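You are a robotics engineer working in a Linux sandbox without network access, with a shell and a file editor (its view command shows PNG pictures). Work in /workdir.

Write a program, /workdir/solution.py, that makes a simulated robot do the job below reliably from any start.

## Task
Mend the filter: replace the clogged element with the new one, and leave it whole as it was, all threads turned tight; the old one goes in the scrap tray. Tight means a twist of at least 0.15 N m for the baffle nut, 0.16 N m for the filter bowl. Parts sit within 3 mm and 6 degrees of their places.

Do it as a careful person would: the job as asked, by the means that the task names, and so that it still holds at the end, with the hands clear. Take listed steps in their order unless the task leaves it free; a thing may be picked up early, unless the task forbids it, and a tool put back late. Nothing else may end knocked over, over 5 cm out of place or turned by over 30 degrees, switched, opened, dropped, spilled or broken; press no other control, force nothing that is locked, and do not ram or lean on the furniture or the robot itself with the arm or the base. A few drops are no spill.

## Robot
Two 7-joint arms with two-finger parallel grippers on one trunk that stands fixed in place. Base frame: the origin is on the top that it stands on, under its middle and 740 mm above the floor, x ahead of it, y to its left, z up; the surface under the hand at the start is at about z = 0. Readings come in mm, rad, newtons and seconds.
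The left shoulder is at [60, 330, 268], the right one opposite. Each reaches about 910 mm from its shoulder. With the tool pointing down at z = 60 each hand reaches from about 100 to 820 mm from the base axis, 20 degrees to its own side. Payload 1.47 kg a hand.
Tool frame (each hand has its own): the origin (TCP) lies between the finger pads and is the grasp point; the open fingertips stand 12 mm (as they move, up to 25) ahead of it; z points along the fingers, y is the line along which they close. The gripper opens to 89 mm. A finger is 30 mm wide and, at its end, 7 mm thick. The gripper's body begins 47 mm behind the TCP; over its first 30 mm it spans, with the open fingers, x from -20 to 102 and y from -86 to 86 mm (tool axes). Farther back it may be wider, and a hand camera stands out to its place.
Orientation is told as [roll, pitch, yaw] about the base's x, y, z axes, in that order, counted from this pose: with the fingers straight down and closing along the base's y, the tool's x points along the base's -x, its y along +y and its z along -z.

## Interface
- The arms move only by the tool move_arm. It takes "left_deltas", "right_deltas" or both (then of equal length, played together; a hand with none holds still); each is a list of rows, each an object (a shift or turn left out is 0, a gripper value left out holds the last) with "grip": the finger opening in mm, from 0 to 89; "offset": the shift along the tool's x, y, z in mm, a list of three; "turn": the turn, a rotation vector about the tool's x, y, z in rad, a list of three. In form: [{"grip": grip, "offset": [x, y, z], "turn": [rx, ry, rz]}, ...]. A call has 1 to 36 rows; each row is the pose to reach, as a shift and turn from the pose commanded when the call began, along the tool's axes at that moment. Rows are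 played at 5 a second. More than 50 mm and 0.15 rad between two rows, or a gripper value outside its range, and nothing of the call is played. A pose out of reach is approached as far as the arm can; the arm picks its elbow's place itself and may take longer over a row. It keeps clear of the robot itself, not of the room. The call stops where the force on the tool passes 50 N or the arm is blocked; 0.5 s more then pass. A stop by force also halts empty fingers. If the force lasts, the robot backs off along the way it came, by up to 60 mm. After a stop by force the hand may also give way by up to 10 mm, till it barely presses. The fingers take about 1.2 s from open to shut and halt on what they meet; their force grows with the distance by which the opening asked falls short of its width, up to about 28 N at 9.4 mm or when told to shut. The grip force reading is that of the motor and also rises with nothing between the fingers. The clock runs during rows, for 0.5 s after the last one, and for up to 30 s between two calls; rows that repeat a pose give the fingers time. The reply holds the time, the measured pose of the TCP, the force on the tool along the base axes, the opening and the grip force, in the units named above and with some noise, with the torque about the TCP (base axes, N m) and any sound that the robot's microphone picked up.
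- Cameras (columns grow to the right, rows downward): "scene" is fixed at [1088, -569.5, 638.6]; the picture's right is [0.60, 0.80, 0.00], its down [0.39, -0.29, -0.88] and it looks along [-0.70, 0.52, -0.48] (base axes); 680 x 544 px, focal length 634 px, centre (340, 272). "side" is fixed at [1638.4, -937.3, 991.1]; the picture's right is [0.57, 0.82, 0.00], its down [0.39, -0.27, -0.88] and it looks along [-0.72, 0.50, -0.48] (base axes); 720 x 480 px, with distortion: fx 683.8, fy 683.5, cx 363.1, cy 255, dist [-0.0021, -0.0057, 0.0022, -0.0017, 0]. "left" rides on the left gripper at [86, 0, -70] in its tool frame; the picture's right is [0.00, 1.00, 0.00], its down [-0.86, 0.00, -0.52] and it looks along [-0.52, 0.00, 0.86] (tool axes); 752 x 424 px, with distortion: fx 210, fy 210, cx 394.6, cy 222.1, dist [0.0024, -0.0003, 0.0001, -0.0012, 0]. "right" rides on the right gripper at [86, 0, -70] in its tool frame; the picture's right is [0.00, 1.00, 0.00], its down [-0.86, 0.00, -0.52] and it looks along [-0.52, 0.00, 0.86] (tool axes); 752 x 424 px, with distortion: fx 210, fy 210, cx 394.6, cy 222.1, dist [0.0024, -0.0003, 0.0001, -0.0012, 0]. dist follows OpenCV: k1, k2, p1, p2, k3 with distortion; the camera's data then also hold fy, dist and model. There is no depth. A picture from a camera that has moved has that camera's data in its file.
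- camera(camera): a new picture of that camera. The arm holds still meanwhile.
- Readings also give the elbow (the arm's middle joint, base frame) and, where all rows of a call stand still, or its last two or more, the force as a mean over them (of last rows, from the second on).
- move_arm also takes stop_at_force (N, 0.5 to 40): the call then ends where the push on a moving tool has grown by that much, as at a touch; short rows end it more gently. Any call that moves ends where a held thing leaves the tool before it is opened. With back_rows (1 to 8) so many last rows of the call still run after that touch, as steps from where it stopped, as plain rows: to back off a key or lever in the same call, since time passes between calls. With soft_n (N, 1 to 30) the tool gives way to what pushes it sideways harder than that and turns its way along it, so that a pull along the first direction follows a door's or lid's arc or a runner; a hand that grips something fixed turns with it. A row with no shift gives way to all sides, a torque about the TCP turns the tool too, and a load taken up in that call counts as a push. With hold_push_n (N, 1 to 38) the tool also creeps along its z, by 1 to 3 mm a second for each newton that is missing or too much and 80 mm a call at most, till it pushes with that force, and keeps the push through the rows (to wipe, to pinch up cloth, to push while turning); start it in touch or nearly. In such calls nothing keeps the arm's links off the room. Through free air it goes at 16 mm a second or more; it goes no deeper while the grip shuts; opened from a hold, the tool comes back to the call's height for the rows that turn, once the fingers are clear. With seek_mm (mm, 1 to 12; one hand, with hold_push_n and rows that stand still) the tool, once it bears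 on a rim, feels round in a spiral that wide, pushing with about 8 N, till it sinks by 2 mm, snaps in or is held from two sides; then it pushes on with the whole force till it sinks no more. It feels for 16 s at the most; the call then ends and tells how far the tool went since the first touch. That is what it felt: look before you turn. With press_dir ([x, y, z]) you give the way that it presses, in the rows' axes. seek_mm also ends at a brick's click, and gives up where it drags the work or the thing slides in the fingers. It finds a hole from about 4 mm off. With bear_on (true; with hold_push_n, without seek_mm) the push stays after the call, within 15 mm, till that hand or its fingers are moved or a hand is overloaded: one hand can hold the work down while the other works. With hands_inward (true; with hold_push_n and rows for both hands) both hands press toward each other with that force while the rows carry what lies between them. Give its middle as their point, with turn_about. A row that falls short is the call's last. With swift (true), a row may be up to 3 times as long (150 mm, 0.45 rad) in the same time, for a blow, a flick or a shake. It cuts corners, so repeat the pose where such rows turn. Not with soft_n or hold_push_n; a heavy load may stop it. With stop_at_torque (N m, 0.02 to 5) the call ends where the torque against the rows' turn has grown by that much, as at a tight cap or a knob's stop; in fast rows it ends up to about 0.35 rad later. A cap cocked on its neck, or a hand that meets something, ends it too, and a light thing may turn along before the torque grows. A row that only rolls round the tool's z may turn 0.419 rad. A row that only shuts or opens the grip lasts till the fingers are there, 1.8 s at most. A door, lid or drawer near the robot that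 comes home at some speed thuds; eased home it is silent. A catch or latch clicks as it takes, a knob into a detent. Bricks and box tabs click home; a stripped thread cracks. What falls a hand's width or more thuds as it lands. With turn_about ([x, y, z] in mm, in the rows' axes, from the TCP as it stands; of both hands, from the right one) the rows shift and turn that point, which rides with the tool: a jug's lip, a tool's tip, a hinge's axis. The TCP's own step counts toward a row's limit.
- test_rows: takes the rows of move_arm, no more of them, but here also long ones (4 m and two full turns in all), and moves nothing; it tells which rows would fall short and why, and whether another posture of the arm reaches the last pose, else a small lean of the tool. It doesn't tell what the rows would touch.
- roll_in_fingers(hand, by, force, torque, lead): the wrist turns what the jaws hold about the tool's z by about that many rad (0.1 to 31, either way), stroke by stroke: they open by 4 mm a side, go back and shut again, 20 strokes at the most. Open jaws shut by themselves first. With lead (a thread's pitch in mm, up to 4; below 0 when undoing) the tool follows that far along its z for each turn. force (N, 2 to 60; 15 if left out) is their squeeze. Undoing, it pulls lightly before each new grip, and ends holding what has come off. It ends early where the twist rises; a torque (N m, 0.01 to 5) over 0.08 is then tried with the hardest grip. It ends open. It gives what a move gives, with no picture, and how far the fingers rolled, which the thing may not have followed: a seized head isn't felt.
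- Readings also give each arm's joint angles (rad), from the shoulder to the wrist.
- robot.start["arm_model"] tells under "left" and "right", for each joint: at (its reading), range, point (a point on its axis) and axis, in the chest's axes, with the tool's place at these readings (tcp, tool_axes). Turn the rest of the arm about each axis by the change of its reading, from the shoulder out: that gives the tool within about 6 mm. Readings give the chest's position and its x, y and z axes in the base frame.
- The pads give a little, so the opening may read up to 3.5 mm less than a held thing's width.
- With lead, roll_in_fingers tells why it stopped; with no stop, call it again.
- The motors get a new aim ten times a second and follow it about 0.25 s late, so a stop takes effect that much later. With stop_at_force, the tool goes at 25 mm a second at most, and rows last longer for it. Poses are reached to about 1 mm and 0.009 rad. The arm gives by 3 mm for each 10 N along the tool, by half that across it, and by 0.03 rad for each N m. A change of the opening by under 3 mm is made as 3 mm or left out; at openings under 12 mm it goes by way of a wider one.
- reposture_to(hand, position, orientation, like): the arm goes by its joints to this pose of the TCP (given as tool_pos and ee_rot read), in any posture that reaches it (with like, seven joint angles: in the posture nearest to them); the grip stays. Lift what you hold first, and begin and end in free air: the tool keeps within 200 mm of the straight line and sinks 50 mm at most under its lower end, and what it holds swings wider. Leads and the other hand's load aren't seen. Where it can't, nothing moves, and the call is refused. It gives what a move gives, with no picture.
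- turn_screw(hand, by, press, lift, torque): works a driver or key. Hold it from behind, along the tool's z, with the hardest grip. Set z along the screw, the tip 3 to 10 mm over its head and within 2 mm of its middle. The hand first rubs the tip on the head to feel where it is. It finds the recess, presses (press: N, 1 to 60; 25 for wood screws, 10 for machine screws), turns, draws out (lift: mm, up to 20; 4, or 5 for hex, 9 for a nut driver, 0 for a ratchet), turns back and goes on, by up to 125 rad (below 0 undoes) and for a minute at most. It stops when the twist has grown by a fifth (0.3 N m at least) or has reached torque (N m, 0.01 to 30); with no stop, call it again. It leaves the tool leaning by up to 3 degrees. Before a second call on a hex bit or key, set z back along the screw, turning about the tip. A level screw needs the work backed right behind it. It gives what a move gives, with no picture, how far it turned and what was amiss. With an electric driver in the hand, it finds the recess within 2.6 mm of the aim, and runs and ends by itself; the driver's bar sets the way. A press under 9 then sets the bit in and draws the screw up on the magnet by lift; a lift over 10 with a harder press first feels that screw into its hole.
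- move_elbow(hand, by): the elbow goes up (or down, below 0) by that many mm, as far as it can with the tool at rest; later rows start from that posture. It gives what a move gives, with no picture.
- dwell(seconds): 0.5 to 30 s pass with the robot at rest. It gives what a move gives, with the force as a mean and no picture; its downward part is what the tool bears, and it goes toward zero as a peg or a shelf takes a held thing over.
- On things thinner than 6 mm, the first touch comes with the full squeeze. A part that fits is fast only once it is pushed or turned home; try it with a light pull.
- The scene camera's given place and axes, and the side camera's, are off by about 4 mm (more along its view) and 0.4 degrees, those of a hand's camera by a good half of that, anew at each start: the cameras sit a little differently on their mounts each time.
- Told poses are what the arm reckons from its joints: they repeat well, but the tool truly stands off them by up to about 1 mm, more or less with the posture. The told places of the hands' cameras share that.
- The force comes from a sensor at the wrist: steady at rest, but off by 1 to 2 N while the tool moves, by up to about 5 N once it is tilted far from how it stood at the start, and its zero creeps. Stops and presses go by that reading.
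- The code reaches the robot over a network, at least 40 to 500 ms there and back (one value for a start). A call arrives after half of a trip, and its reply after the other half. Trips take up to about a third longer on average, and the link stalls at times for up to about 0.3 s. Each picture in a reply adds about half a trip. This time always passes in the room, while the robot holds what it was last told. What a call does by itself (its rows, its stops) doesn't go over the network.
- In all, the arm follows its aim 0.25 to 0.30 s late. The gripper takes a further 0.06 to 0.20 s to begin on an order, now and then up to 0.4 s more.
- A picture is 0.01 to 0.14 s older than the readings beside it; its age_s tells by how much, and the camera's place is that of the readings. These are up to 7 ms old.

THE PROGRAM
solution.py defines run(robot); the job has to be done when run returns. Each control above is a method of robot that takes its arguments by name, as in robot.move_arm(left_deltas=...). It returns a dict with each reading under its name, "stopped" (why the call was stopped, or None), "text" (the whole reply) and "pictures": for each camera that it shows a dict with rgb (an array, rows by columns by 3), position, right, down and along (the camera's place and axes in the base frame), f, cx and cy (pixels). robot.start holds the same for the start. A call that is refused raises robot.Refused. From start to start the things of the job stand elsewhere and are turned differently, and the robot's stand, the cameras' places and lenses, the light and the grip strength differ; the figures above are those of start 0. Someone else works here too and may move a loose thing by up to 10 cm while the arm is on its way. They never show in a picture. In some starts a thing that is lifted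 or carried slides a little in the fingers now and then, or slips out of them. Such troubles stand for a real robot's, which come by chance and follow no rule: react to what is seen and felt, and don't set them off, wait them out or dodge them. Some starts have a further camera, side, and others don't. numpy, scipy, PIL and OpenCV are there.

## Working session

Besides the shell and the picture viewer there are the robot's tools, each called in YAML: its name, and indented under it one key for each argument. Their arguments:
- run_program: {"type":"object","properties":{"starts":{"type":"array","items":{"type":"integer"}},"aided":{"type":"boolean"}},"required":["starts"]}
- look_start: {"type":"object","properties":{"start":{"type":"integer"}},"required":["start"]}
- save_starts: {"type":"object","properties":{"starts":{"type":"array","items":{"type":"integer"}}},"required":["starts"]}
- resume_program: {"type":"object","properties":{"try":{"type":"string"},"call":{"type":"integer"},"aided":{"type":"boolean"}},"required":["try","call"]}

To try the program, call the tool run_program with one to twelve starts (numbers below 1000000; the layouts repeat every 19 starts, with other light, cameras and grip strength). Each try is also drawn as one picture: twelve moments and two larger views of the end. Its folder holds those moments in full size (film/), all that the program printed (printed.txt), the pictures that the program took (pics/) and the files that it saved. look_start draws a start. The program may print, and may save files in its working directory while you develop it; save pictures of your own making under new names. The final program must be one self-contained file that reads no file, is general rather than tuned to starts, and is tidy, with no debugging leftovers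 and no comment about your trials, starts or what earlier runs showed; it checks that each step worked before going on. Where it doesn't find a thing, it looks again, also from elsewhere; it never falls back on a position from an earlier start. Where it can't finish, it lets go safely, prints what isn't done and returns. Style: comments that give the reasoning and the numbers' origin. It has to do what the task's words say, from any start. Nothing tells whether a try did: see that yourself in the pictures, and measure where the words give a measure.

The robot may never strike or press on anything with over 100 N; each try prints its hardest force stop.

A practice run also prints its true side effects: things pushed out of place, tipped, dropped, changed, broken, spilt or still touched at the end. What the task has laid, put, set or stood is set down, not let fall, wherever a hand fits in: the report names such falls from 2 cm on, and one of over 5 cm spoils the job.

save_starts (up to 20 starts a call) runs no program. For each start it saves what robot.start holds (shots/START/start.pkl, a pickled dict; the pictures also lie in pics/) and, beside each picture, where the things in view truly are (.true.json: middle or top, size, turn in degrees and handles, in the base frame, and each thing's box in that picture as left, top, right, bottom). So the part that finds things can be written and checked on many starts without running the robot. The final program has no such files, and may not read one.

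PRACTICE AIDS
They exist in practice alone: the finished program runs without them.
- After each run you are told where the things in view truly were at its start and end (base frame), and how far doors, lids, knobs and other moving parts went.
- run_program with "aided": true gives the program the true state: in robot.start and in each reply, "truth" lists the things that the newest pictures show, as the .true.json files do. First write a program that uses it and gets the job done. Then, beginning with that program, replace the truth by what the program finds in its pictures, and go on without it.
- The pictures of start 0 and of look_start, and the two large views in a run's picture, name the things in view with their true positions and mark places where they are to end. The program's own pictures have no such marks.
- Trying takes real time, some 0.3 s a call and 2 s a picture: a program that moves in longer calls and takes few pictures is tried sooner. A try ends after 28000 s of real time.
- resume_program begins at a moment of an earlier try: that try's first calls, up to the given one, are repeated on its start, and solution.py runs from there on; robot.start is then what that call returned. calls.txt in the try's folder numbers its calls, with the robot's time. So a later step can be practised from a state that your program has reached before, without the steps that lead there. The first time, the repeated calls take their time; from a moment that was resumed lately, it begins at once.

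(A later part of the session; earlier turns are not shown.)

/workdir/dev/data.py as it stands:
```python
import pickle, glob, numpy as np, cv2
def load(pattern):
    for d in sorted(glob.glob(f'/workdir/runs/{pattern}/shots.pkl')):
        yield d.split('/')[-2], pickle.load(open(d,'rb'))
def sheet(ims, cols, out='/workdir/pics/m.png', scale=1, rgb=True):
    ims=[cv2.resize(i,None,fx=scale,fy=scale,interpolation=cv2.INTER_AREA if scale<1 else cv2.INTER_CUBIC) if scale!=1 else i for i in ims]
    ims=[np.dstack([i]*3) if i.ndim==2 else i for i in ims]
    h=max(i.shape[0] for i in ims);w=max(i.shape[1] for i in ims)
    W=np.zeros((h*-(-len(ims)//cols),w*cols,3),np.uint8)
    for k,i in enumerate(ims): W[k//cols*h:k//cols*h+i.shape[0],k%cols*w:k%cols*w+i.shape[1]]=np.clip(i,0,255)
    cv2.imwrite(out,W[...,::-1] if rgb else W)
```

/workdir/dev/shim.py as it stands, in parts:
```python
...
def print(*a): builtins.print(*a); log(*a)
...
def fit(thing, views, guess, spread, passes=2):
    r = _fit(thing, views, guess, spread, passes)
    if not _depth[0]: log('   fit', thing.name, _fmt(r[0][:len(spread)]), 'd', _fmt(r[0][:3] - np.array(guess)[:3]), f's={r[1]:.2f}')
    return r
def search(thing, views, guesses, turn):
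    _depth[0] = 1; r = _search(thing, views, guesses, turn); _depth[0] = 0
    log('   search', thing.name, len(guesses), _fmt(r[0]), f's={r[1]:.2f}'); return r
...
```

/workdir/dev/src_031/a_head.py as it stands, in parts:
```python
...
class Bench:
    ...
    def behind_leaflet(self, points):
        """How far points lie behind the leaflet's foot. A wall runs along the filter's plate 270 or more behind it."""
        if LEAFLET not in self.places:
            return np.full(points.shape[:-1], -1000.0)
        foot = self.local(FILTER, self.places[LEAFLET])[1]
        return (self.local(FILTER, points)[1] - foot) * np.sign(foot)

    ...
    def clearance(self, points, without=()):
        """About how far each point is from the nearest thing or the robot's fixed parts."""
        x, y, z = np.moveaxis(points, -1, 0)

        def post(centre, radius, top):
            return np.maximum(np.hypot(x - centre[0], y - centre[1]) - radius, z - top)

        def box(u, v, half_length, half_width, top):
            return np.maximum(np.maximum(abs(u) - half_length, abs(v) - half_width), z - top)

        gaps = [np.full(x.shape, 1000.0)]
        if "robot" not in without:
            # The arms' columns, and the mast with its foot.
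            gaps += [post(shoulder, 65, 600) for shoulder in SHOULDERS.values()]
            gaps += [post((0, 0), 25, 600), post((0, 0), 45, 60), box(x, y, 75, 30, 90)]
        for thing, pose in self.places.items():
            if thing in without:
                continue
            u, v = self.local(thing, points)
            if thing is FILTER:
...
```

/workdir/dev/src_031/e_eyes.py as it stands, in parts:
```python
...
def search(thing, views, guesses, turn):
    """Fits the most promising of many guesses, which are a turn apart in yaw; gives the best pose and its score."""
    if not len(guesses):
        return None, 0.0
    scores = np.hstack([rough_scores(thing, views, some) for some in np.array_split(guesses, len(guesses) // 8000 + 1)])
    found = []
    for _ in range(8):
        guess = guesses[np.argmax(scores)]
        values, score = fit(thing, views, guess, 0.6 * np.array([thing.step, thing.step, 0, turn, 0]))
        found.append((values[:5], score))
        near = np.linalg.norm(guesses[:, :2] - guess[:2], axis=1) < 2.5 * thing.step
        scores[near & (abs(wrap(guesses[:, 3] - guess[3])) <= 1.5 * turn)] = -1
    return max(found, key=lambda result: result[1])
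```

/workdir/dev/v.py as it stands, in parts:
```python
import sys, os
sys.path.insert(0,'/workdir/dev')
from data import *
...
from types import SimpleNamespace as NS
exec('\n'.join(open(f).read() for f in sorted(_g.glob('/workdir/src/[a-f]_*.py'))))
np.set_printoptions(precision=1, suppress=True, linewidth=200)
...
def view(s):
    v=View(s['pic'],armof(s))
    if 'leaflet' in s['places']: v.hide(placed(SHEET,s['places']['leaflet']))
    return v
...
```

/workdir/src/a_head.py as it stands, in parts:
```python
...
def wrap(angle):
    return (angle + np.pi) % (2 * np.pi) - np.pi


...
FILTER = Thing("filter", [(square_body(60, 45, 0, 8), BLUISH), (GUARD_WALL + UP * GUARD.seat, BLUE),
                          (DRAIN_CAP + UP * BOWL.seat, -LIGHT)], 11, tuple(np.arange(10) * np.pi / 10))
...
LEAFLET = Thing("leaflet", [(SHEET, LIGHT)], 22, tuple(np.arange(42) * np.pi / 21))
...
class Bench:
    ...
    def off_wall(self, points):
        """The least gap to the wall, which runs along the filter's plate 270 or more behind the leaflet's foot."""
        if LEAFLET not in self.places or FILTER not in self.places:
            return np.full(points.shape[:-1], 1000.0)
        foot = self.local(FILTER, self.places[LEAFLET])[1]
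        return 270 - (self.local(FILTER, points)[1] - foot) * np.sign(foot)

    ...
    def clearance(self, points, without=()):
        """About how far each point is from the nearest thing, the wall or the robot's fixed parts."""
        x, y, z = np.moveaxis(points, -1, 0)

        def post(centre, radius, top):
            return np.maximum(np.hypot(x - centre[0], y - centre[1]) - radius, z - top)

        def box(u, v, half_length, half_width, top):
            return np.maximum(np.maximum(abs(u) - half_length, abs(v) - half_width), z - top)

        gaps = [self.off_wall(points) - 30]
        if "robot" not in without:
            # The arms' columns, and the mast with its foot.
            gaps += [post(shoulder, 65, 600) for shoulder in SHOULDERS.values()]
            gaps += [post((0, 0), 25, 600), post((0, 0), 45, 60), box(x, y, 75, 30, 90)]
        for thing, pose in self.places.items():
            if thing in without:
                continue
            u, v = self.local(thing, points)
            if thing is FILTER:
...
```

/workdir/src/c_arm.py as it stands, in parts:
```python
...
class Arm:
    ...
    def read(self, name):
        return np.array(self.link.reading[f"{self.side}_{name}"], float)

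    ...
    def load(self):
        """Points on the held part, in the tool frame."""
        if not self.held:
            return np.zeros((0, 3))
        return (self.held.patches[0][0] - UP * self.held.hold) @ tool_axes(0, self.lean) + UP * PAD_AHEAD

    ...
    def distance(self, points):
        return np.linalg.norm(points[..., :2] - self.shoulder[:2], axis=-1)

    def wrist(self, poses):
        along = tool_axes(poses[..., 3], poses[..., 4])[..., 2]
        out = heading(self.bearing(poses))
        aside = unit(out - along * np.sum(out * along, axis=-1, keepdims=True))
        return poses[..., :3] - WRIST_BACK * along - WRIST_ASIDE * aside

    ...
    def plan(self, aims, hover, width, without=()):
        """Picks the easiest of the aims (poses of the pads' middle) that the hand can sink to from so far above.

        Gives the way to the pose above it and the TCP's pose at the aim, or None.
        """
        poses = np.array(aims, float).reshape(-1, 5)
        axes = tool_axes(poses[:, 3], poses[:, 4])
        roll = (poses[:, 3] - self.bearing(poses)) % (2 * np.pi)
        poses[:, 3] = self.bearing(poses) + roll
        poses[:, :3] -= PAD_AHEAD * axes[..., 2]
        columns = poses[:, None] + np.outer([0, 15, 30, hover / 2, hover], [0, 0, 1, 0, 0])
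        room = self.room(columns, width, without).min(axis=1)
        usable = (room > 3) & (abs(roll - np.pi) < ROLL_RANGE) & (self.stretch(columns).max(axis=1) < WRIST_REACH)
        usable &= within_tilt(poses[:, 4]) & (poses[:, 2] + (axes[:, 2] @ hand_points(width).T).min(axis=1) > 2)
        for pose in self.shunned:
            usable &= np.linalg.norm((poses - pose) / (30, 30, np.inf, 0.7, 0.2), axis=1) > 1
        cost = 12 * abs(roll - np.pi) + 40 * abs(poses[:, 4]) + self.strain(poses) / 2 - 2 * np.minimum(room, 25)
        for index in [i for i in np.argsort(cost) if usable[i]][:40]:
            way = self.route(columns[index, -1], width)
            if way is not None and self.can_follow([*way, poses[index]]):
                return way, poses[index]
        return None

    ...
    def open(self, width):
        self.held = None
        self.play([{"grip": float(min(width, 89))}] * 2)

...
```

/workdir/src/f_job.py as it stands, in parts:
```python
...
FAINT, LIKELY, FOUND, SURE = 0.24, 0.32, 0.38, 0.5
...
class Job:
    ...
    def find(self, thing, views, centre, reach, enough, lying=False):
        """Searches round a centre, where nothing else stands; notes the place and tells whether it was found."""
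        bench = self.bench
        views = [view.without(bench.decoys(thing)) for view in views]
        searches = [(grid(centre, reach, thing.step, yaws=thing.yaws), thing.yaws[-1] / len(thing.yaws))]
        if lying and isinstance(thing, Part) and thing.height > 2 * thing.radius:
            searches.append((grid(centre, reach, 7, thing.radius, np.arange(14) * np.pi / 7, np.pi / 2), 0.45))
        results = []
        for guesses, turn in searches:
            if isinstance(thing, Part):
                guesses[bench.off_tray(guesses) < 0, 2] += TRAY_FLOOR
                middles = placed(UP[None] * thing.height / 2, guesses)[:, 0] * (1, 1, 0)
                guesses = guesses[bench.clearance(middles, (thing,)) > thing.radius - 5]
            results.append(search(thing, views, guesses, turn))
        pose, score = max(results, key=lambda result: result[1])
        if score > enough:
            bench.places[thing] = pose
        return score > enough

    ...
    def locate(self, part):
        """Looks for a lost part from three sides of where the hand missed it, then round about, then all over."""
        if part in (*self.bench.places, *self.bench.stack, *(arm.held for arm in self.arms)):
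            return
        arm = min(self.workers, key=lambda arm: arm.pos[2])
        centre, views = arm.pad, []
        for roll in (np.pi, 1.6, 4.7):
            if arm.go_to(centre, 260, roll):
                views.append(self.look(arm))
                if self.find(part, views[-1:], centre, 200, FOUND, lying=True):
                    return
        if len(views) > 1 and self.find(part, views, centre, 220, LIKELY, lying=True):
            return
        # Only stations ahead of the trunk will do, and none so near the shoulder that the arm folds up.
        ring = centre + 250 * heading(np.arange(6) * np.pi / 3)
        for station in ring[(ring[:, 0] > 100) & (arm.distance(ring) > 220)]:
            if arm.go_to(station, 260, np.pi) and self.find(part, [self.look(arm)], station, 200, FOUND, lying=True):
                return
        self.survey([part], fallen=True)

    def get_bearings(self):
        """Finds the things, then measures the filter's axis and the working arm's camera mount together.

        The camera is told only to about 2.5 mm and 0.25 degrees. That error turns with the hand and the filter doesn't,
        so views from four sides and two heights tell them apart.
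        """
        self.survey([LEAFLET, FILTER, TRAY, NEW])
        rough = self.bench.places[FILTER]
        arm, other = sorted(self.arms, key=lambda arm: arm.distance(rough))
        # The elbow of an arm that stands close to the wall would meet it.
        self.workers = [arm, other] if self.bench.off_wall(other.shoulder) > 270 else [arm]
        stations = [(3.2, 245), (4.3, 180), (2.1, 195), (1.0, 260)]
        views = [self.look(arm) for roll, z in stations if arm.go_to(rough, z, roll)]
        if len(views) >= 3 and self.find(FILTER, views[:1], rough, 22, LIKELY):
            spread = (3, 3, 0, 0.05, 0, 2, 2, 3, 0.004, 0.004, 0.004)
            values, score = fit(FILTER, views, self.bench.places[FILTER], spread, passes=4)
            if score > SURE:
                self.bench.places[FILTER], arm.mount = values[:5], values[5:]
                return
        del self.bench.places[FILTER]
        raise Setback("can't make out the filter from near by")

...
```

```bash
cd /workdir && for s in 134 136; do echo == $s; sed -n '1,/>> set_aside/p' runs/032_start$s/log.txt | grep -v "shot" | cut -c1-190 | head -48; done
```

```text
== 134
>> survey _
  3.1 l move [336.0, 114.7, 539.9] roll=0.67 t=0.00 w=88.8 F=[-0.3, 0.1, -0.2] J=[0.6, 0.0, 0.0] 
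-- go_to [336.09, 114.89, 540.0] 540.0 0.66 -> True cpu 0.0
  6.1 r move [369.4, -166.7, 540.0] roll=5.69 t=0.00 w=88.8 F=[0.1, 0.1, -0.2] J=[1.1, -0.4, -0.1] 
-- go_to [369.46, -166.49, 540.0] 540.0 5.68 -> True cpu 0.0
   search leaflet 96768 [407.21, 26.93, 0.0, 5.24, 0.0] s=0.55
   search filter 90250 [200.62, -77.11, 0.0, 2.35, 0.0] s=0.31
   search scrap tray 90828 [88.72, 151.09, 0.0, 2.54, 0.0] s=0.39
   search new element 59949 [432.78, -138.62, 0.0, 0.0, 0.0] s=0.34
  21.5 l move [336.0, 115.5, 539.8] roll=3.14 t=-0.00 w=88.8 F=[0.2, 0.2, 0.3] J=[0.4, 0.2, 0.0] 
-- go_to [336.09, 114.89, 540.0] 540.0 3.14 -> True cpu 0.0
  29.2 r move [369.7, -166.5, 540.2] roll=3.14 t=0.01 w=88.8 F=[-0.1, 0.1, -0.2] J=[0.7, -0.2, -0.0] 
-- go_to [369.46, -166.49, 540.0] 540.0 3.14 -> True cpu 0.0
   search filter 90250 [207.67, -70.94, 0.0, 2.35, 0.0] s=0.58
   search new element 37441 [430.35, -133.59, 0.0, 0.0, 0.0] s=0.57
  38.8 r move [207.0, -71.6, 245.3] roll=3.20 t=-0.00 w=88.8 F=[-0.4, 0.1, -0.4] J=[1.0, 0.0, 0.0] 
-- go_to [207.67, -70.94, 0.0, 2.35, 0.0] 245 3.2 -> True cpu 0.0
  43.5 r move [207.7, -71.1, 179.2] roll=4.30 t=0.00 w=88.8 F=[-0.2, -0.1, -0.2] J=[1.3, -0.2, -0.1] 
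-- go_to [207.67, -70.94, 0.0, 2.35, 0.0] 180 4.3 -> True cpu 0.0
  50.8 r move [207.8, -71.0, 195.3] roll=2.10 t=0.00 w=88.8 F=[-0.1, -0.2, -0.2] J=[0.8, 0.2, 0.1] 
-- go_to [207.67, -70.94, 0.0, 2.35, 0.0] 195 2.1 -> True cpu 0.0
  55.6 r move [207.5, -70.7, 260.6] roll=1.00 t=0.00 w=88.8 F=[-0.2, 0.1, -0.3] J=[0.6, 0.4, 0.2] 
-- go_to [207.67, -70.94, 0.0, 2.35, 0.0] 260 1.0 -> True cpu 0.0
   search filter 250 [206.61, -71.15, 0.0, 1.98, 0.0] s=0.47
   fit filter [206.42, -75.06, 0.0, 1.96, 0.0, 1.26, 2.36, 4.28, 0.0, -0.0, -0.0] d [-0.19, -3.92, 0.0] s=0.47
Setback: can't make out the filter from near by.
>> back_off
>> survey _
  61.8 l move [336.3, 115.1, 540.3] roll=2.00 t=0.00 w=88.8 F=[-0.4, -0.3, 0.3] J=[0.5, 0.1, 0.0] 
-- go_to [336.09, 114.89, 540.0] 540.0 2.0 -> True cpu 0.0
  66.0 r move [369.5, -166.7, 539.2] roll=1.99 t=0.00 w=88.8 F=[0.1, 0.3, -0.2] J=[0.4, 0.0, 0.0] 
-- go_to [369.46, -166.49, 540.0] 540.0 2.0 -> True cpu 0.0
   search filter 90250 [209.29, -73.03, 0.0, 2.36, 0.0] s=0.53
  75.3 r move [208.2, -74.2, 246.1] roll=3.21 t=-0.00 w=88.8 F=[-0.1, -0.3, -0.3] J=[1.0, 0.1, 0.0] 
-- go_to [209.29, -73.03, 0.0, 2.36, 0.0] 245 3.2 -> True cpu 0.0
  80.0 r move [208.8, -72.5, 179.3] roll=4.29 t=-0.00 w=88.8 F=[0.1, 0.1, -0.3] J=[1.2, -0.2, -0.1] 
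-- go_to [209.29, -73.03, 0.0, 2.36, 0.0] 180 4.3 -> True cpu 0.0
  87.3 r move [209.6, -73.4, 195.5] roll=2.11 t=0.00 w=88.8 F=[-0.6, 0.4, 0.0] J=[0.8, 0.3, 0.2] 
-- go_to [209.29, -73.03, 0.0, 2.36, 0.0] 195 2.1 -> True cpu 0.0
  92.1 r move [209.5, -72.7, 259.9] roll=1.00 t=0.00 w=88.8 F=[0.1, 0.2, -0.1] J=[0.5, 0.4, 0.3] 
-- go_to [209.29, -73.03, 0.0, 2.36, 0.0] 260 1.0 -> True cpu 0.0
   search filter 250 [206.69, -70.93, 0.0, 2.35, 0.0] s=0.61
   fit filter [206.46, -75.18, 0.0, 2.36, 0.0, 1.44, 2.54, 4.0, 0.0, -0.0, 0.0] d [-0.23, -4.24, 0.0] s=0.61
>> set_aside bowl guard
== 136
>> survey _
  3.1 l move [286.3, 63.1, 540.0] roll=0.87 t=-0.00 w=88.7 F=[0.0, 0.1, 0.1] J=[1.3, -0.4, -0.1] 
-- go_to [286.47, 63.15, 540.0] 540.0 0.87 -> True cpu 0.0
  5.7 r move [387.5, -454.1, 540.2] roll=0.60 t=0.00 w=88.7 F=[-0.1, 0.0, -0.2] J=[-1.2, 0.7, 0.2] 
-- go_to [387.32, -453.94, 540.0] 540.0 0.6 -> True cpu 0.0
   search leaflet 96768 [403.2, -34.23, 0.0, 5.46, 0.0] s=0.84
   search filter 90250 [175.08, -185.6, 0.0, 2.41, 0.0] s=0.58
   search scrap tray 90828 [110.72, 102.1, 0.0, 1.86, 0.0] s=0.72
   search new element 34126 [372.23, -251.0, 0.0, 0.0, 0.0] s=0.69
  19.5 r move [243.6, -202.6, 324.1] roll=2.60 t=0.01 w=88.7 F=[0.0, 0.0, -0.1] J=[-0.1, 0.4, 0.3] 
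  23.3 r move [175.6, -184.9, 245.3] roll=3.19 t=-0.00 w=88.7 F=[0.0, 0.0, 0.1] J=[0.3, 0.4, 0.3] 
-- go_to [175.08, -185.6, 0.0, 2.41, 0.0] 245 3.2 -> True cpu 0.0
  27.0 r move [175.1, -185.9, 180.6] roll=4.30 t=0.00 w=88.7 F=[0.3, 0.1, 0.1] J=[0.7, 0.2, 0.2] 
-- go_to [175.08, -185.6, 0.0, 2.41, 0.0] 180 4.3 -> True cpu 0.0
  33.4 r move [174.4, -185.2, 194.5] roll=2.09 t=0.00 w=88.7 F=[0.0, 0.0, 0.1] J=[0.1, 0.6, 0.6] 
-- go_to [175.08, -185.6, 0.0, 2.41, 0.0] 195 2.1 -> True cpu 0.0
  37.4 r move [175.5, -186.3, 259.9] roll=1.01 t=-0.01 w=88.7 F=[0.1, 0.2, 0.0] J=[-0.1, 0.5, 0.5] 
-- go_to [175.08, -185.6, 0.0, 2.41, 0.0] 260 1.0 -> True cpu 0.0
   search filter 250 [169.95, -183.33, 0.0, 1.85, 0.0] s=0.45
   fit filter [172.0, -182.4, 0.0, 1.86, 0.0, 0.63, -1.2, -3.13, -0.0, -0.0, -0.0] d [2.04, 0.92, 0.0] s=0.47
Setback: can't make out the filter from near by.
>> back_off
>> survey _
  45.5 l move [286.3, 63.2, 539.9] roll=3.14 t=-0.00 w=88.7 F=[-0.3, -0.3, -0.1] J=[1.1, -0.2, -0.0] 
-- go_to [286.47, 63.15, 540.0] 540.0 3.14 -> True cpu 0.0
  50.1 r move [386.4, -454.0, 540.9] roll=3.14 t=0.00 w=88.7 F=[0.0, 0.2, 0.1] J=[-0.3, -0.1, -0.0] 
-- go_to [387.32, -453.94, 540.0] 540.0 3.14 -> True cpu 0.0
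   search filter 90250 [171.59, -181.38, 0.0, 2.39, 0.0] s=0.48
  57.9 r move [172.4, -181.1, 244.7] roll=3.20 t=-0.00 w=88.7 F=[0.0, -0.2, 0.2] J=[0.4, 0.3, 0.3] 
-- go_to [171.59, -181.38, 0.0, 2.39, 0.0] 245 3.2 -> True cpu 0.0
  61.6 r move [171.7, -181.2, 179.8] roll=4.30 t=0.00 w=88.7 F=[0.1, 0.0, 0.0] J=[0.7, 0.2, 0.2] 
-- go_to [171.59, -181.38, 0.0, 2.39, 0.0] 180 4.3 -> True cpu 0.0
  68.0 r move [171.4, -181.2, 195.6] roll=2.10 t=0.00 w=88.7 F=[-0.1, 0.0, 0.0] J=[0.2, 0.6, 0.6] 
-- go_to [171.59, -181.38, 0.0, 2.39, 0.0] 195 2.1 -> True cpu 0.0
  72.0 r move [171.4, -181.7, 260.1] roll=1.00 t=0.00 w=88.7 F=[0.2, -0.1, -0.2] J=[-0.1, 0.5, 0.6] 
-- go_to [171.59, -181.38, 0.0, 2.39, 0.0] 260 1.0 -> True cpu 0.0
   search filter 250 [169.87, -183.65, 0.0, 2.36, 0.0] s=0.59
   fit filter [171.89, -182.23, 0.0, 2.37, 0.0, 0.75, -0.92, -3.61, -0.0, -0.0, -0.0] d [2.02, 1.41, 0.0] s=0.61
>> set_aside bowl guard
```

```bash
cd /workdir && for s in 122 132 136; do echo == $s; awk '/>> unscrew/{f=1;n=0} f{n++; if(n>1&&n<22&&$0!~/^-- roll/)print} /^-- plan|>> put_down/{f=0}' runs/032_start$s/log.txt | grep -v "put_down\|plan" | cut -c1-150 | awk '{print}' | head -28; done
```

```text
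== 122
  160.7 l roll [600.2, 57.3, 130.9] roll=6.46 t=0.01 w=68.1 F=[-0.1, 0.2, 0.3] J=[1.0, -0.7, 0.5] ['fingers rolled: -12.758', 'strokes: 6']
  195.3 l roll [600.2, 57.4, 133.0] roll=4.25 t=-0.01 w=68.1 F=[0.0, 0.2, 0.0] J=[0.6, -0.2, 0.1] ['fingers rolled: -4.084', 'strokes: 3']
  196.8 l move [600.2, 57.4, 132.9] roll=4.25 t=-0.01 w=61.9 F=[0.0, 0.4, 0.0] J=[0.6, -0.2, 0.1] 
  204.2 l move [600.2, 57.1, 130.5] roll=1.32 t=0.00 w=61.9 F=[-0.2, 0.5, -0.1] J=[0.2, 0.3, -0.2] 
  207.1 l move [600.3, 56.9, 130.5] roll=0.94 t=-0.00 w=61.9 F=[0.0, 0.4, 0.1] J=[0.2, 0.4, -0.2] 
  209.0 l move [600.0, 57.4, 130.8] roll=0.94 t=-0.00 w=46.8 F=[-0.4, 0.5, 0.3] J=[0.2, 0.4, -0.2] 
  216.5 l move [600.7, 57.1, 132.1] roll=3.89 t=-0.01 w=46.8 F=[-1.3, 1.5, -0.5] J=[0.6, -0.1, 0.1] 
  221.8 l move [600.2, 56.9, 133.8] roll=5.35 t=-0.00 w=46.8 F=[0.0, 0.5, -0.3] J=[0.8, -0.4, 0.2] 
  223.6 l move [600.2, 56.6, 145.0] roll=5.34 t=-0.00 w=46.8 F=[0.0, 0.3, -0.5] J=[0.8, -0.4, 0.2] 
  226.1 l move [599.8, 57.3, 164.8] roll=5.34 t=-0.00 w=46.8 F=[-0.1, 0.5, -0.5] J=[0.8, -0.4, 0.2] 
  232.6 l move [600.9, 56.5, 205.1] roll=3.14 t=-0.00 w=46.8 F=[0.0, 0.4, -0.5] J=[0.5, -0.0, 0.0] 
  332.1 l roll [600.8, 56.9, 128.2] roll=6.27 t=-0.00 w=37.7 F=[-0.3, 0.5, 0.0] J=[0.8, -0.4, 0.3] ['fingers rolled: -15.708', 'strokes: 6']
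  407.4 l roll [599.6, 58.0, 131.6] roll=6.27 t=0.01 w=37.2 F=[0.0, 0.6, 0.2] J=[0.8, -0.4, 0.3] ['fingers rolled: -15.708', 'strokes: 6']
  440.7 l roll [599.8, 57.5, 132.3] roll=4.25 t=-0.02 w=37.2 F=[0.0, 0.6, 0.2] J=[0.5, -0.0, 0.0] ['fingers rolled: -4.276', 'strokes: 3']
  442.0 l move [599.8, 57.5, 132.2] roll=4.25 t=-0.02 w=41.1 F=[0.2, 0.6, 0.2] J=[0.5, -0.0, 0.0] 
  449.3 l move [600.4, 57.1, 131.0] roll=1.31 t=-0.00 w=41.1 F=[-0.2, 0.4, 0.1] J=[0.1, 0.5, -0.3] 
  452.2 l move [600.1, 57.1, 131.1] roll=0.95 t=-0.00 w=41.1 F=[0.1, 0.4, -0.1] J=[0.0, 0.6, -0.4] 
  454.1 l move [599.9, 57.3, 131.1] roll=0.95 t=-0.00 w=24.4 F=[-0.9, 1.6, 0.5] J=[0.0, 0.6, -0.4] 
  461.6 l move [600.1, 56.9, 132.4] roll=3.89 t=-0.00 w=24.4 F=[-0.1, 0.7, 0.1] J=[0.4, 0.0, -0.0] 
  466.9 l move [600.4, 57.3, 132.1] roll=5.34 t=0.00 w=24.4 F=[-0.3, 0.5, -0.1] J=[0.6, -0.2, 0.1] 
  468.9 l move [600.3, 57.0, 145.7] roll=5.34 t=0.00 w=24.4 F=[0.2, 0.6, -0.2] J=[0.6, -0.2, 0.1] 
  471.4 l move [600.3, 56.6, 165.4] roll=5.34 t=-0.00 w=24.4 F=[0.0, 0.7, -0.1] J=[0.6, -0.2, 0.1] 
  477.9 l move [600.9, 57.7, 154.0] roll=3.15 t=-0.00 w=24.4 F=[0.1, 0.8, 0.0] J=[0.4, 0.1, -0.1] 
== 132
  148.1 r roll [193.1, -49.7, 129.7] roll=6.64 t=-0.01 w=68.0 F=[0.5, 0.2, -0.2] J=[2.0, -0.8, -0.6] ['fingers rolled: -12.933', 'strokes: 6']
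  182.8 r roll [193.2, -49.3, 131.4] roll=4.27 t=0.01 w=68.0 F=[0.1, 0.1, -0.2] J=[1.4, -0.3, -0.2] ['fingers rolled: -3.91', 'strokes: 3']
  184.1 r move [193.2, -49.3, 131.4] roll=4.27 t=0.01 w=62.0 F=[0.3, 0.1, -0.2] J=[1.4, -0.3, -0.2] 
  191.2 r move [193.1, -49.3, 130.4] roll=1.32 t=0.00 w=62.0 F=[0.1, 0.1, 0.2] J=[0.9, 0.2, 0.1] 
  193.9 r move [193.2, -50.4, 130.6] roll=0.95 t=0.00 w=62.0 F=[0.4, 0.1, 0.3] J=[0.8, 0.3, 0.2] 
  196.1 r move [193.7, -50.2, 130.9] roll=0.95 t=-0.00 w=46.8 F=[1.6, 2.5, 0.1] J=[0.8, 0.3, 0.2] 
  203.5 r move [193.3, -49.7, 132.5] roll=3.90 t=-0.00 w=46.8 F=[1.9, 1.7, -0.3] J=[1.3, -0.2, -0.1] 
  208.6 r move [192.9, -50.0, 132.7] roll=5.34 t=0.00 w=46.8 F=[0.7, 0.9, -0.5] J=[1.6, -0.5, -0.3] 
  210.3 r move [192.9, -50.3, 146.0] roll=5.34 t=0.00 w=46.8 F=[0.4, 0.2, -0.6] J=[1.6, -0.5, -0.3] 
  212.6 r move [192.8, -50.0, 165.8] roll=5.34 t=0.00 w=46.8 F=[0.2, 0.4, -0.4] J=[1.6, -0.5, -0.3] 
  218.9 r move [193.2, -49.3, 205.1] roll=3.14 t=-0.00 w=46.8 F=[0.2, 0.3, -0.6] J=[1.2, -0.0, -0.0] 
  314.4 r roll [193.2, -49.3, 127.4] roll=6.63 t=0.00 w=37.6 F=[0.1, 0.1, -0.2] J=[2.0, -0.9, -0.6] ['fingers rolled: -16.057', 'strokes: 6']
  391.0 r roll [193.1, -49.5, 129.6] roll=6.63 t=-0.00 w=37.2 F=[0.3, -0.1, -0.3] J=[1.9, -0.8, -0.5] ['fingers rolled: -15.708', 'strokes: 6']
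  423.9 r roll [192.9, -49.2, 130.5] roll=4.27 t=-0.00 w=36.0 F=[0.6, -0.2, -0.3] J=[1.4, -0.3, -0.2] ['fingers rolled: -3.927', 'strokes: 3']
  425.2 r move [192.9, -49.2, 130.4] roll=4.27 t=-0.00 w=41.2 F=[0.7, -0.2, -0.3] J=[1.4, -0.3, -0.2] 
  432.3 r move [192.8, -49.5, 131.2] roll=1.32 t=-0.00 w=41.2 F=[0.6, 0.0, 0.0] J=[0.9, 0.3, 0.1] 
  435.1 r move [193.5, -49.9, 130.5] roll=0.94 t=0.00 w=41.2 F=[0.5, -0.2, -0.1] J=[0.8, 0.3, 0.2] 
  436.8 r move [193.5, -49.9, 130.7] roll=0.94 t=0.00 w=24.8 F=[0.8, -0.1, 0.4] J=[0.8, 0.3, 0.2] 
  444.1 r move [193.0, -49.3, 131.6] roll=3.89 t=0.00 w=24.8 F=[0.7, -0.2, 0.1] J=[1.3, -0.2, -0.1] 
  449.2 r move [193.4, -50.2, 132.7] roll=5.34 t=0.01 w=24.4 F=[0.8, 0.2, -0.1] J=[1.6, -0.5, -0.3] 
  450.9 r move [193.4, -49.8, 144.9] roll=5.34 t=-0.00 w=24.4 F=[0.5, 0.0, -0.3] J=[1.6, -0.5, -0.3] 
  453.2 r move [193.7, -49.8, 164.8] roll=5.34 t=-0.00 w=24.4 F=[0.4, 0.1, -0.2] J=[1.6, -0.4, -0.3] 
  459.6 r move [192.9, -49.7, 154.0] roll=3.14 t=0.01 w=24.4 F=[0.1, -0.1, -0.2] J=[1.2, -0.1, -0.0] 
== 136
  181.8 r roll [171.7, -181.8, 129.3] roll=6.81 t=0.01 w=69.5 F=[-0.1, -0.1, 0.1] J=[1.6, -0.7, -0.7] ['fingers rolled: -13.107', 'strokes: 6']
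  215.7 r roll [171.7, -181.8, 131.4] roll=4.26 t=-0.02 w=68.3 F=[0.1, 0.1, 0.0] J=[1.1, -0.1, -0.1] ['fingers rolled: -3.735', 'strokes: 3']
  216.8 r move [171.7, -181.8, 131.4] roll=4.26 t=-0.02 w=62.4 F=[0.2, 0.1, 0.0] J=[1.1, -0.1, -0.1] 
  223.8 r move [171.9, -181.5, 130.4] roll=1.32 t=0.00 w=62.4 F=[0.1, -0.2, -0.1] J=[0.5, 0.5, 0.5] 
  226.4 r move [171.6, -182.6, 130.3] roll=0.94 t=-0.00 w=62.4 F=[-0.2, -0.2, -0.1] J=[0.4, 0.6, 0.6] 
  227.9 r move [172.1, -182.4, 130.5] roll=0.95 t=-0.00 w=46.8 F=[0.2, -0.2, 0.4] J=[0.4, 0.6, 0.6] 
  235.1 r move [171.8, -182.9, 131.8] roll=3.89 t=0.00 w=46.8 F=[0.2, 0.7, -0.3] J=[1.0, -0.1, -0.1] 
  240.1 r move [172.1, -182.1, 134.1] roll=5.34 t=-0.00 w=46.8 F=[0.1, 0.2, -0.4] J=[1.3, -0.4, -0.4] 
  241.5 r move [171.5, -182.2, 145.3] roll=5.35 t=0.01 w=46.8 F=[0.1, -0.3, -0.5] J=[1.3, -0.4, -0.4] 
  243.6 r move [171.4, -182.1, 165.1] roll=5.35 t=0.01 w=46.8 F=[-0.1, 0.1, -0.5] J=[1.3, -0.4, -0.3] 
  249.8 r move [171.9, -182.4, 204.8] roll=3.14 t=-0.00 w=46.8 F=[-0.2, -0.1, -0.6] J=[0.7, 0.2, 0.1] 
  343.5 r roll [171.9, -182.0, 127.7] roll=6.82 t=-0.00 w=37.2 F=[0.1, -0.3, 0.0] J=[1.6, -0.8, -0.7] ['fingers rolled: -16.232', 'strokes: 6']
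  418.4 r roll [171.7, -181.8, 130.0] roll=6.82 t=0.00 w=36.0 F=[-0.1, -0.2, -0.1] J=[1.6, -0.7, -0.7] ['fingers rolled: -15.708', 'strokes: 6']
  451.0 r roll [171.2, -180.8, 129.9] roll=4.27 t=-0.01 w=36.0 F=[-0.2, -0.1, -0.1] J=[1.1, -0.1, -0.2] ['fingers rolled: -3.752', 'strokes: 3']
  452.2 r move [171.2, -180.8, 129.9] roll=4.27 t=-0.01 w=41.1 F=[0.0, -0.1, 0.1] J=[1.1, -0.1, -0.2] 
  459.2 r move [172.5, -182.2, 131.5] roll=1.33 t=0.00 w=41.1 F=[-0.2, -0.2, 0.2] J=[0.5, 0.5, 0.5] 
  461.8 r move [171.1, -181.8, 130.2] roll=0.94 t=0.00 w=41.1 F=[0.1, -0.1, 0.1] J=[0.4, 0.6, 0.6] 
  463.4 r move [171.6, -181.5, 130.4] roll=0.94 t=0.00 w=24.8 F=[2.7, 0.3, -0.1] J=[0.4, 0.6, 0.6] 
  470.6 r move [172.0, -182.2, 131.8] roll=3.89 t=0.01 w=24.8 F=[0.5, 0.5, 0.1] J=[1.0, -0.1, -0.1] 
  475.5 r move [171.9, -182.1, 132.5] roll=5.34 t=0.00 w=24.8 F=[0.9, 2.2, -0.5] J=[1.3, -0.4, -0.4] 
  477.1 r move [171.6, -182.8, 145.1] roll=5.34 t=0.00 w=24.8 F=[0.1, -0.1, -0.3] J=[1.3, -0.4, -0.4] 
  479.3 r move [171.6, -182.7, 165.1] roll=5.34 t=0.00 w=24.8 F=[0.0, -0.2, -0.3] J=[1.3, -0.4, -0.3] 
  485.4 r move [171.4, -182.2, 154.5] roll=3.14 t=0.00 w=24.8 F=[-0.1, -0.2, -0.2] J=[0.8, 0.2, 0.1] 
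```

```bash
cd /workdir && cat > dev/t_cal.py <<'EOF'
import sys; sys.path.insert(0,'dev')
from v import *
from multiprocessing import Pool
def work(d):
    out=[]
    for name,shots in load(d):
        S=[s for s in shots if s['tag']=='get_bearings'][:4]
        if len(S)<4: continue
        T=[s['truth']['bowl guard'] for s in S if 'bowl guard' in s['truth']]
        if not T: continue
        for s in S: s['mount']=np.zeros(6)
        views=[view(s) for s in S]; rough=S[0]['places']['filter']
        yaw=np.radians(T[0].get('turn_deg',T[0].get('turned',T[0].get('turn',0))))
        fits=[fit(FILTER,views[:2],(*rough[:3],y,0),(6,6,0,0.16)) for y in FILTER.yaws]
        g,s0=max(fits,key=lambda r:r[1])
        wrong=max([f[1] for f in fits if abs(wrap(2*(f[0][3]-g[3])))>0.3])
        v,sc=fit(FILTER,views,g[:5],(3,3,0,0.05,0,2,2,3,.004,.004,.004),passes=4)
        out.append((name,np.hypot(*(rough[:2]-T[0]['centre'][:2])),s0,wrong,sc,np.hypot(*(v[:2]-T[0]['centre'][:2])),abs(wrap(2*(v[3]-yaw)))/2))
    return out
if __name__=='__main__':
    ds=[d.split('/')[-1] for d in sorted(sum([glob.glob(f'runs/{n}_*') for n in ('024','026','029','032')],[]))]
    with Pool(2) as p: R=sum(p.map(work,ds),[])
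    A=np.array([r[1:] for r in R]); np.set_printoptions(precision=2)
    print(len(R),'cols: rough err, first score, best wrong, final score, err, yaw err'); print(A.min(0)); print(np.median(A,0)); print(A.max(0)); print('margin',(A[:,1]-A[:,2]).min())
    for r in R:
        if r[6]>0.1 or r[5]>1.3 or r[4]<.53: print(r[0],np.array(r[1:]))
EOF
python3 - <<'EOF'
import pickle
s=pickle.load(open('/workdir/runs/032_start134/shots.pkl','rb'))
print([x['tag'] for x in s[:12]], s[5]['truth']['bowl guard'])
EOF
time python3 dev/t_cal.py
```

```text
['survey', 'survey', 'survey', 'survey', 'get_bearings', 'get_bearings', 'get_bearings', 'get_bearings', 'survey', 'survey', 'get_bearings', 'get_bearings'] {'name': 'bowl guard', 'centre': [207.0, -76.0, 82.0], 'size': [54.0, 54.0, 64.0], 'yaw': -45.0, 'tilt': 0, 'foot_top_z': [50.0, 114.0]}
44 cols: rough err, first score, best wrong, final score, err, yaw err
[0.19 0.37 0.3  0.57 0.11 0.  ]
[3.11 0.56 0.43 0.61 0.65 0.77]
[5.91 0.62 0.49 0.64 2.24 1.57]
margin 0.06631002892294635
024_start77 [3.91 0.53 0.4  0.62 0.64 0.78]
024_start79 [2.54 0.59 0.47 0.6  0.52 0.79]
024_start80 [1.21 0.6  0.47 0.62 0.36 0.78]
024_start82 [3.91 0.62 0.48 0.6  0.64 1.56]
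024_start83 [1.75 0.62 0.49 0.61 0.96 0.78]
024_start86 [1.5  0.56 0.43 0.6  1.37 0.79]
024_start87 [1.01 0.61 0.48 0.62 0.66 0.78]
026_start108 [3.45 0.5  0.38 0.62 0.87 0.78]
026_start109 [1.83 0.57 0.44 0.61 0.42 0.78]
026_start111 [5.91 0.4  0.31 0.57 1.76 0.01]
026_start89 [4.92 0.48 0.37 0.6  0.76 0.77]
026_start90 [2.21 0.57 0.43 0.61 1.1  0.78]
026_start93 [2.49 0.58 0.44 0.61 0.8  1.57]
026_start94 [3.94 0.56 0.45 0.61 0.11 1.57]
029_start115 [4.39 0.52 0.37 0.62 1.14 0.78]
029_start117 [3.51 0.56 0.42 0.59 1.27 0.79]
029_start118 [3.71 0.55 0.43 0.62 0.75 0.78]
029_start120 [1.5  0.58 0.46 0.61 0.35 1.56]
029_start121 [2.22 0.6  0.45 0.62 1.5  0.79]
029_start123 [1.42 0.57 0.46 0.61 2.19 0.  ]
029_start131 [2.12 0.57 0.45 0.62 0.96 1.56]
029_start132 [1.49 0.47 0.38 0.62 0.41 1.57]
032_start123 [1.61 0.57 0.46 0.61 2.24 0.01]
032_start132 [1.83 0.46 0.36 0.61 0.28 1.57]
032_start134 [5.11 0.44 0.33 0.61 0.84 0.8 ]
032_start136 [4.74 0.52 0.4  0.62 0.43 0.78]
real	1m21.299s
user	2m34.477s
sys	0m1.876s
```

```bash
cd /workdir && for r in runs/032_start*; do echo $r $(grep -m1 "fit filter" $r/log.txt | cut -c1-120); grep -B1 ">> unscrew" $r/log.txt | grep move | cut -c1-110; done; grep -h "SLIDE\|seek" runs/032_start123/log.txt
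```

```text
runs/032_start116 fit filter [599.66, 57.32, 0.0, -0.0, 0.0, 1.25, -0.8, -0.76, -0.0, -0.0, -0.0] d [0.87, -2.36, 0.0] s=0.61
  92.3 l move [598.9, 57.2, 124.7] roll=3.15 t=0.00 w=45.9 F=[0.0, 0.2, 0.5] J=[0.9, -0.6, 0.4] 
  259.7 l move [599.7, 56.7, 124.6] roll=3.13 t=-0.01 w=24.9 F=[-0.7, -2.1, 0.6] J=[0.4, 0.0, -0.0] 
runs/032_start122 fit filter [600.27, 57.1, 0.0, 0.01, 0.0, -0.62, 0.39, 1.25, -0.0, -0.0, -0.0] d [0.17, 0.46, 0.0] s=0.61
  98.0 l move [600.2, 57.3, 125.4] roll=3.14 t=0.00 w=46.0 F=[0.0, 0.0, 0.4] J=[0.9, -0.6, 0.4] 
  264.4 l move [600.9, 56.9, 124.8] roll=3.14 t=0.00 w=24.7 F=[0.0, 1.5, 0.4] J=[0.4, 0.0, -0.0] 
runs/032_start123 fit filter [598.18, 55.67, 0.0, 0.01, 0.0, -0.59, 0.22, -1.78, -0.0, 0.0, 0.0] d [0.79, 0.76, 0.0] s=0.61
  83.2 l move [598.8, 56.1, 123.6] roll=3.14 t=0.00 w=46.1 F=[3.1, 0.4, 0.2] J=[1.0, -0.7, 0.4] 
  242.8 l move [598.5, 56.1, 123.2] roll=3.14 t=-0.00 w=25.0 F=[-0.1, -0.8, 0.6] J=[0.5, -0.0, 0.0] 
runs/032_start132 fit filter [193.14, -49.75, 0.0, 1.58, 0.0, 2.21, -0.49, 3.39, -0.0, -0.0, -0.0] d [2.84, -1.11, 0.0] s=0.61
  83.3 r move [193.2, -49.7, 125.3] roll=3.14 t=-0.01 w=46.0 F=[-0.2, 0.1, 0.3] J=[1.1, 0.0, 0.0] 
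  245.1 r move [193.1, -49.9, 125.5] roll=3.14 t=-0.00 w=24.8 F=[2.6, -0.9, 0.0] J=[1.1, 0.0, 0.0] 
runs/032_start133 fit filter [499.89, -58.13, 0.0, 0.0, 0.0, -0.7, 2.25, -1.18, -0.0, -0.0, -0.0] d [-1.41, -0.84, 0.0] s=0.63
  83.0 r move [499.3, -57.4, 124.4] roll=3.14 t=-0.00 w=46.4 F=[-0.3, 0.4, 0.4] J=[0.9, -0.4, 0.2] 
  245.9 r move [498.8, -57.6, 124.4] roll=3.15 t=0.00 w=24.1 F=[-1.0, 2.4, 0.1] J=[0.4, 0.2, -0.1] 
runs/032_start134 fit filter [206.42, -75.06, 0.0, 1.96, 0.0, 1.26, 2.36, 4.28, 0.0, -0.0, -0.0] d [-0.19, -3.92, 0.0] s=0.47
  151.7 r move [207.4, -75.2, 125.9] roll=3.14 t=0.01 w=46.0 F=[2.8, -2.6, 0.4] J=[1.0, 0.1, 0.1] 
  316.2 r move [207.2, -75.9, 125.6] roll=3.14 t=-0.00 w=24.0 F=[-0.1, 0.1, 0.1] J=[1.0, 0.0, 0.0] 
runs/032_start135 fit filter [599.95, 56.58, 0.0, 0.0, 0.0, 0.83, 0.58, -0.17, -0.0, -0.0, -0.0] d [-0.9, -0.95, 0.0] s=0.61
  89.3 l move [599.8, 56.3, 125.1] roll=3.14 t=0.01 w=45.9 F=[0.2, 0.0, 0.5] J=[0.8, -0.4, 0.2] 
  253.1 l move [599.8, 56.5, 124.8] roll=3.13 t=-0.01 w=24.4 F=[-0.6, -0.3, 0.3] J=[0.4, 0.1, -0.0] 
runs/032_start136 fit filter [172.0, -182.4, 0.0, 1.86, 0.0, 0.63, -1.2, -3.13, -0.0, -0.0, -0.0] d [2.04, 0.92, 0.0] s=0.47
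  119.5 r move [171.8, -182.0, 125.4] roll=3.14 t=0.00 w=46.4 F=[0.0, -0.1, 0.4] J=[0.6, 0.3, 0.3] 
  277.6 r move [171.6, -182.0, 125.6] roll=3.15 t=0.00 w=24.8 F=[-1.2, 1.6, 0.5] J=[0.8, 0.2, 0.2] 
   SLIDE new element [-0.19, 0.46, -0.16] high -0.2
   SLIDE baffle nut [-0.06, -0.2, 0.31] high -0.4
   SLIDE filter bowl [-0.41, -0.22, 0.53] high 0.1
   SLIDE bowl guard [-0.1, 0.12, 0.44] high 0.1
```

```bash
cd /workdir && cat > dev/sub.py <<'EOF'
def sub(path, old, new):
    s = open(path).read()
    assert s.count(old) == 1, (path, old[:60], s.count(old))
    open(path, 'w').write(s.replace(old, new))
A, C, D, E, F = ('/workdir/src/' + n for n in ('a_head.py', 'c_arm.py', 'd_view.py', 'e_eyes.py', 'f_job.py'))
EOF
python3 - <<'EOF'
import sys; sys.path.insert(0,'/workdir/dev')
from sub import *
sub(A, "if LEAFLET not in self.places or FILTER not in self.places:", "if LEAFLET not in self.places:")
sub(A, "from the nearest thing, the wall or the robot's fixed parts", "from the nearest thing or the robot's fixed parts")
sub(A, "        gaps = [self.off_wall(points) - 30]\n", "        gaps = [np.full(x.shape, 1000.0)]\n")
sub(C, "        for pose in self.shunned:\n", "        usable &= np.minimum(self.bench.off_wall(poses), self.bench.off_wall(self.wrist(poses))) > 100\n        for pose in self.shunned:\n")
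sub(F, '''        # Only stations ahead of the trunk will do, and none so near the shoulder that the arm folds up.
''', '''        # A station has to be ahead of the trunk, off the wall, and not so near the shoulder that the arm folds up.
''')
sub(F, "ring[(ring[:, 0] > 100) & (arm.distance(ring) > 220)]", "ring[(ring[:, 0] > 100) & (self.bench.off_wall(ring) > 130) & (arm.distance(ring) > 220)]")
sub(F, '''        if len(views) >= 3 and self.find(FILTER, views[:1], rough, 22, LIKELY):
            spread = (3, 3, 0, 0.05, 0, 2, 2, 3, 0.004, 0.004, 0.004)
            values, score = fit(FILTER, views, self.bench.places[FILTER], spread, passes=4)
''', '''        if len(views) >= 3:
            # The plate's edges are faint, so each of its turns is tried.
            fits = [fit(FILTER, views[:2], (*rough[:3], yaw, 0), (6, 6, 0, 0.16)) for yaw in FILTER.yaws]
            spread = (3, 3, 0, 0.05, 0, 2, 2, 3, 0.004, 0.004, 0.004)
            values, score = fit(FILTER, views, best_of(fits)[0], spread, passes=4)
''')
sub(F, "pose, score = max(results, key=lambda result: result[1])", "pose, score = best_of(results)")
sub(E, "    return max(found, key=lambda result: result[1])", "    return best_of(found)")
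sub(E, "def search(thing", '''def best_of(fits):
    return max(fits, key=lambda result: result[1])


def search(thing''')
EOF
dev/build.sh dev/shim.py dev/drops.py; grep -n "has moved" -B12 runs/032_start122/log.txt | cut -c1-170
```

```text
1361 solution.py
180-   shot 14
181-   fit new element [538.18, 174.38, 0.0, 0.0, 0.0] d [0.84, 0.34, 0.0] s=0.77
182-   fit bowl guard [679.74, 256.09, 0.0, 0.0, 0.0] d [-1.46, -0.42, 0.0] s=0.61
183-   fit filter bowl [381.34, 56.29, 0.0, 0.0, 0.0] d [-0.65, 0.02, 0.0] s=0.34
184-   search filter bowl 2401 [381.49, 56.29, 0.0, 0.0, 0.0] s=0.35
185-   fit baffle nut [380.74, 236.68, 0.0, 0.0, 0.0] d [-0.55, 0.29, 0.0] s=0.62
186--- review left new element -> False cpu 1.0
187-  536.1 l move [538.7, 173.9, 90.8] roll=3.15 t=-0.00 w=49.7 F=[0.1, 0.5, 0.0] J=[0.2, 0.1, -0.0] 
188-   shot 15
189-   fit new element [530.59, 173.64, 0.0, 0.0, 0.0] d [-7.59, -0.74, 0.0] s=0.03
190-   search new element 3200 [618.32, 210.9, 0.0, 0.0, 0.0] s=0.74
191-   search new element 14684 [632.23, 219.08, 13.0, 3.04, 1.57] s=0.24
192:Setback: the new element has moved.
```

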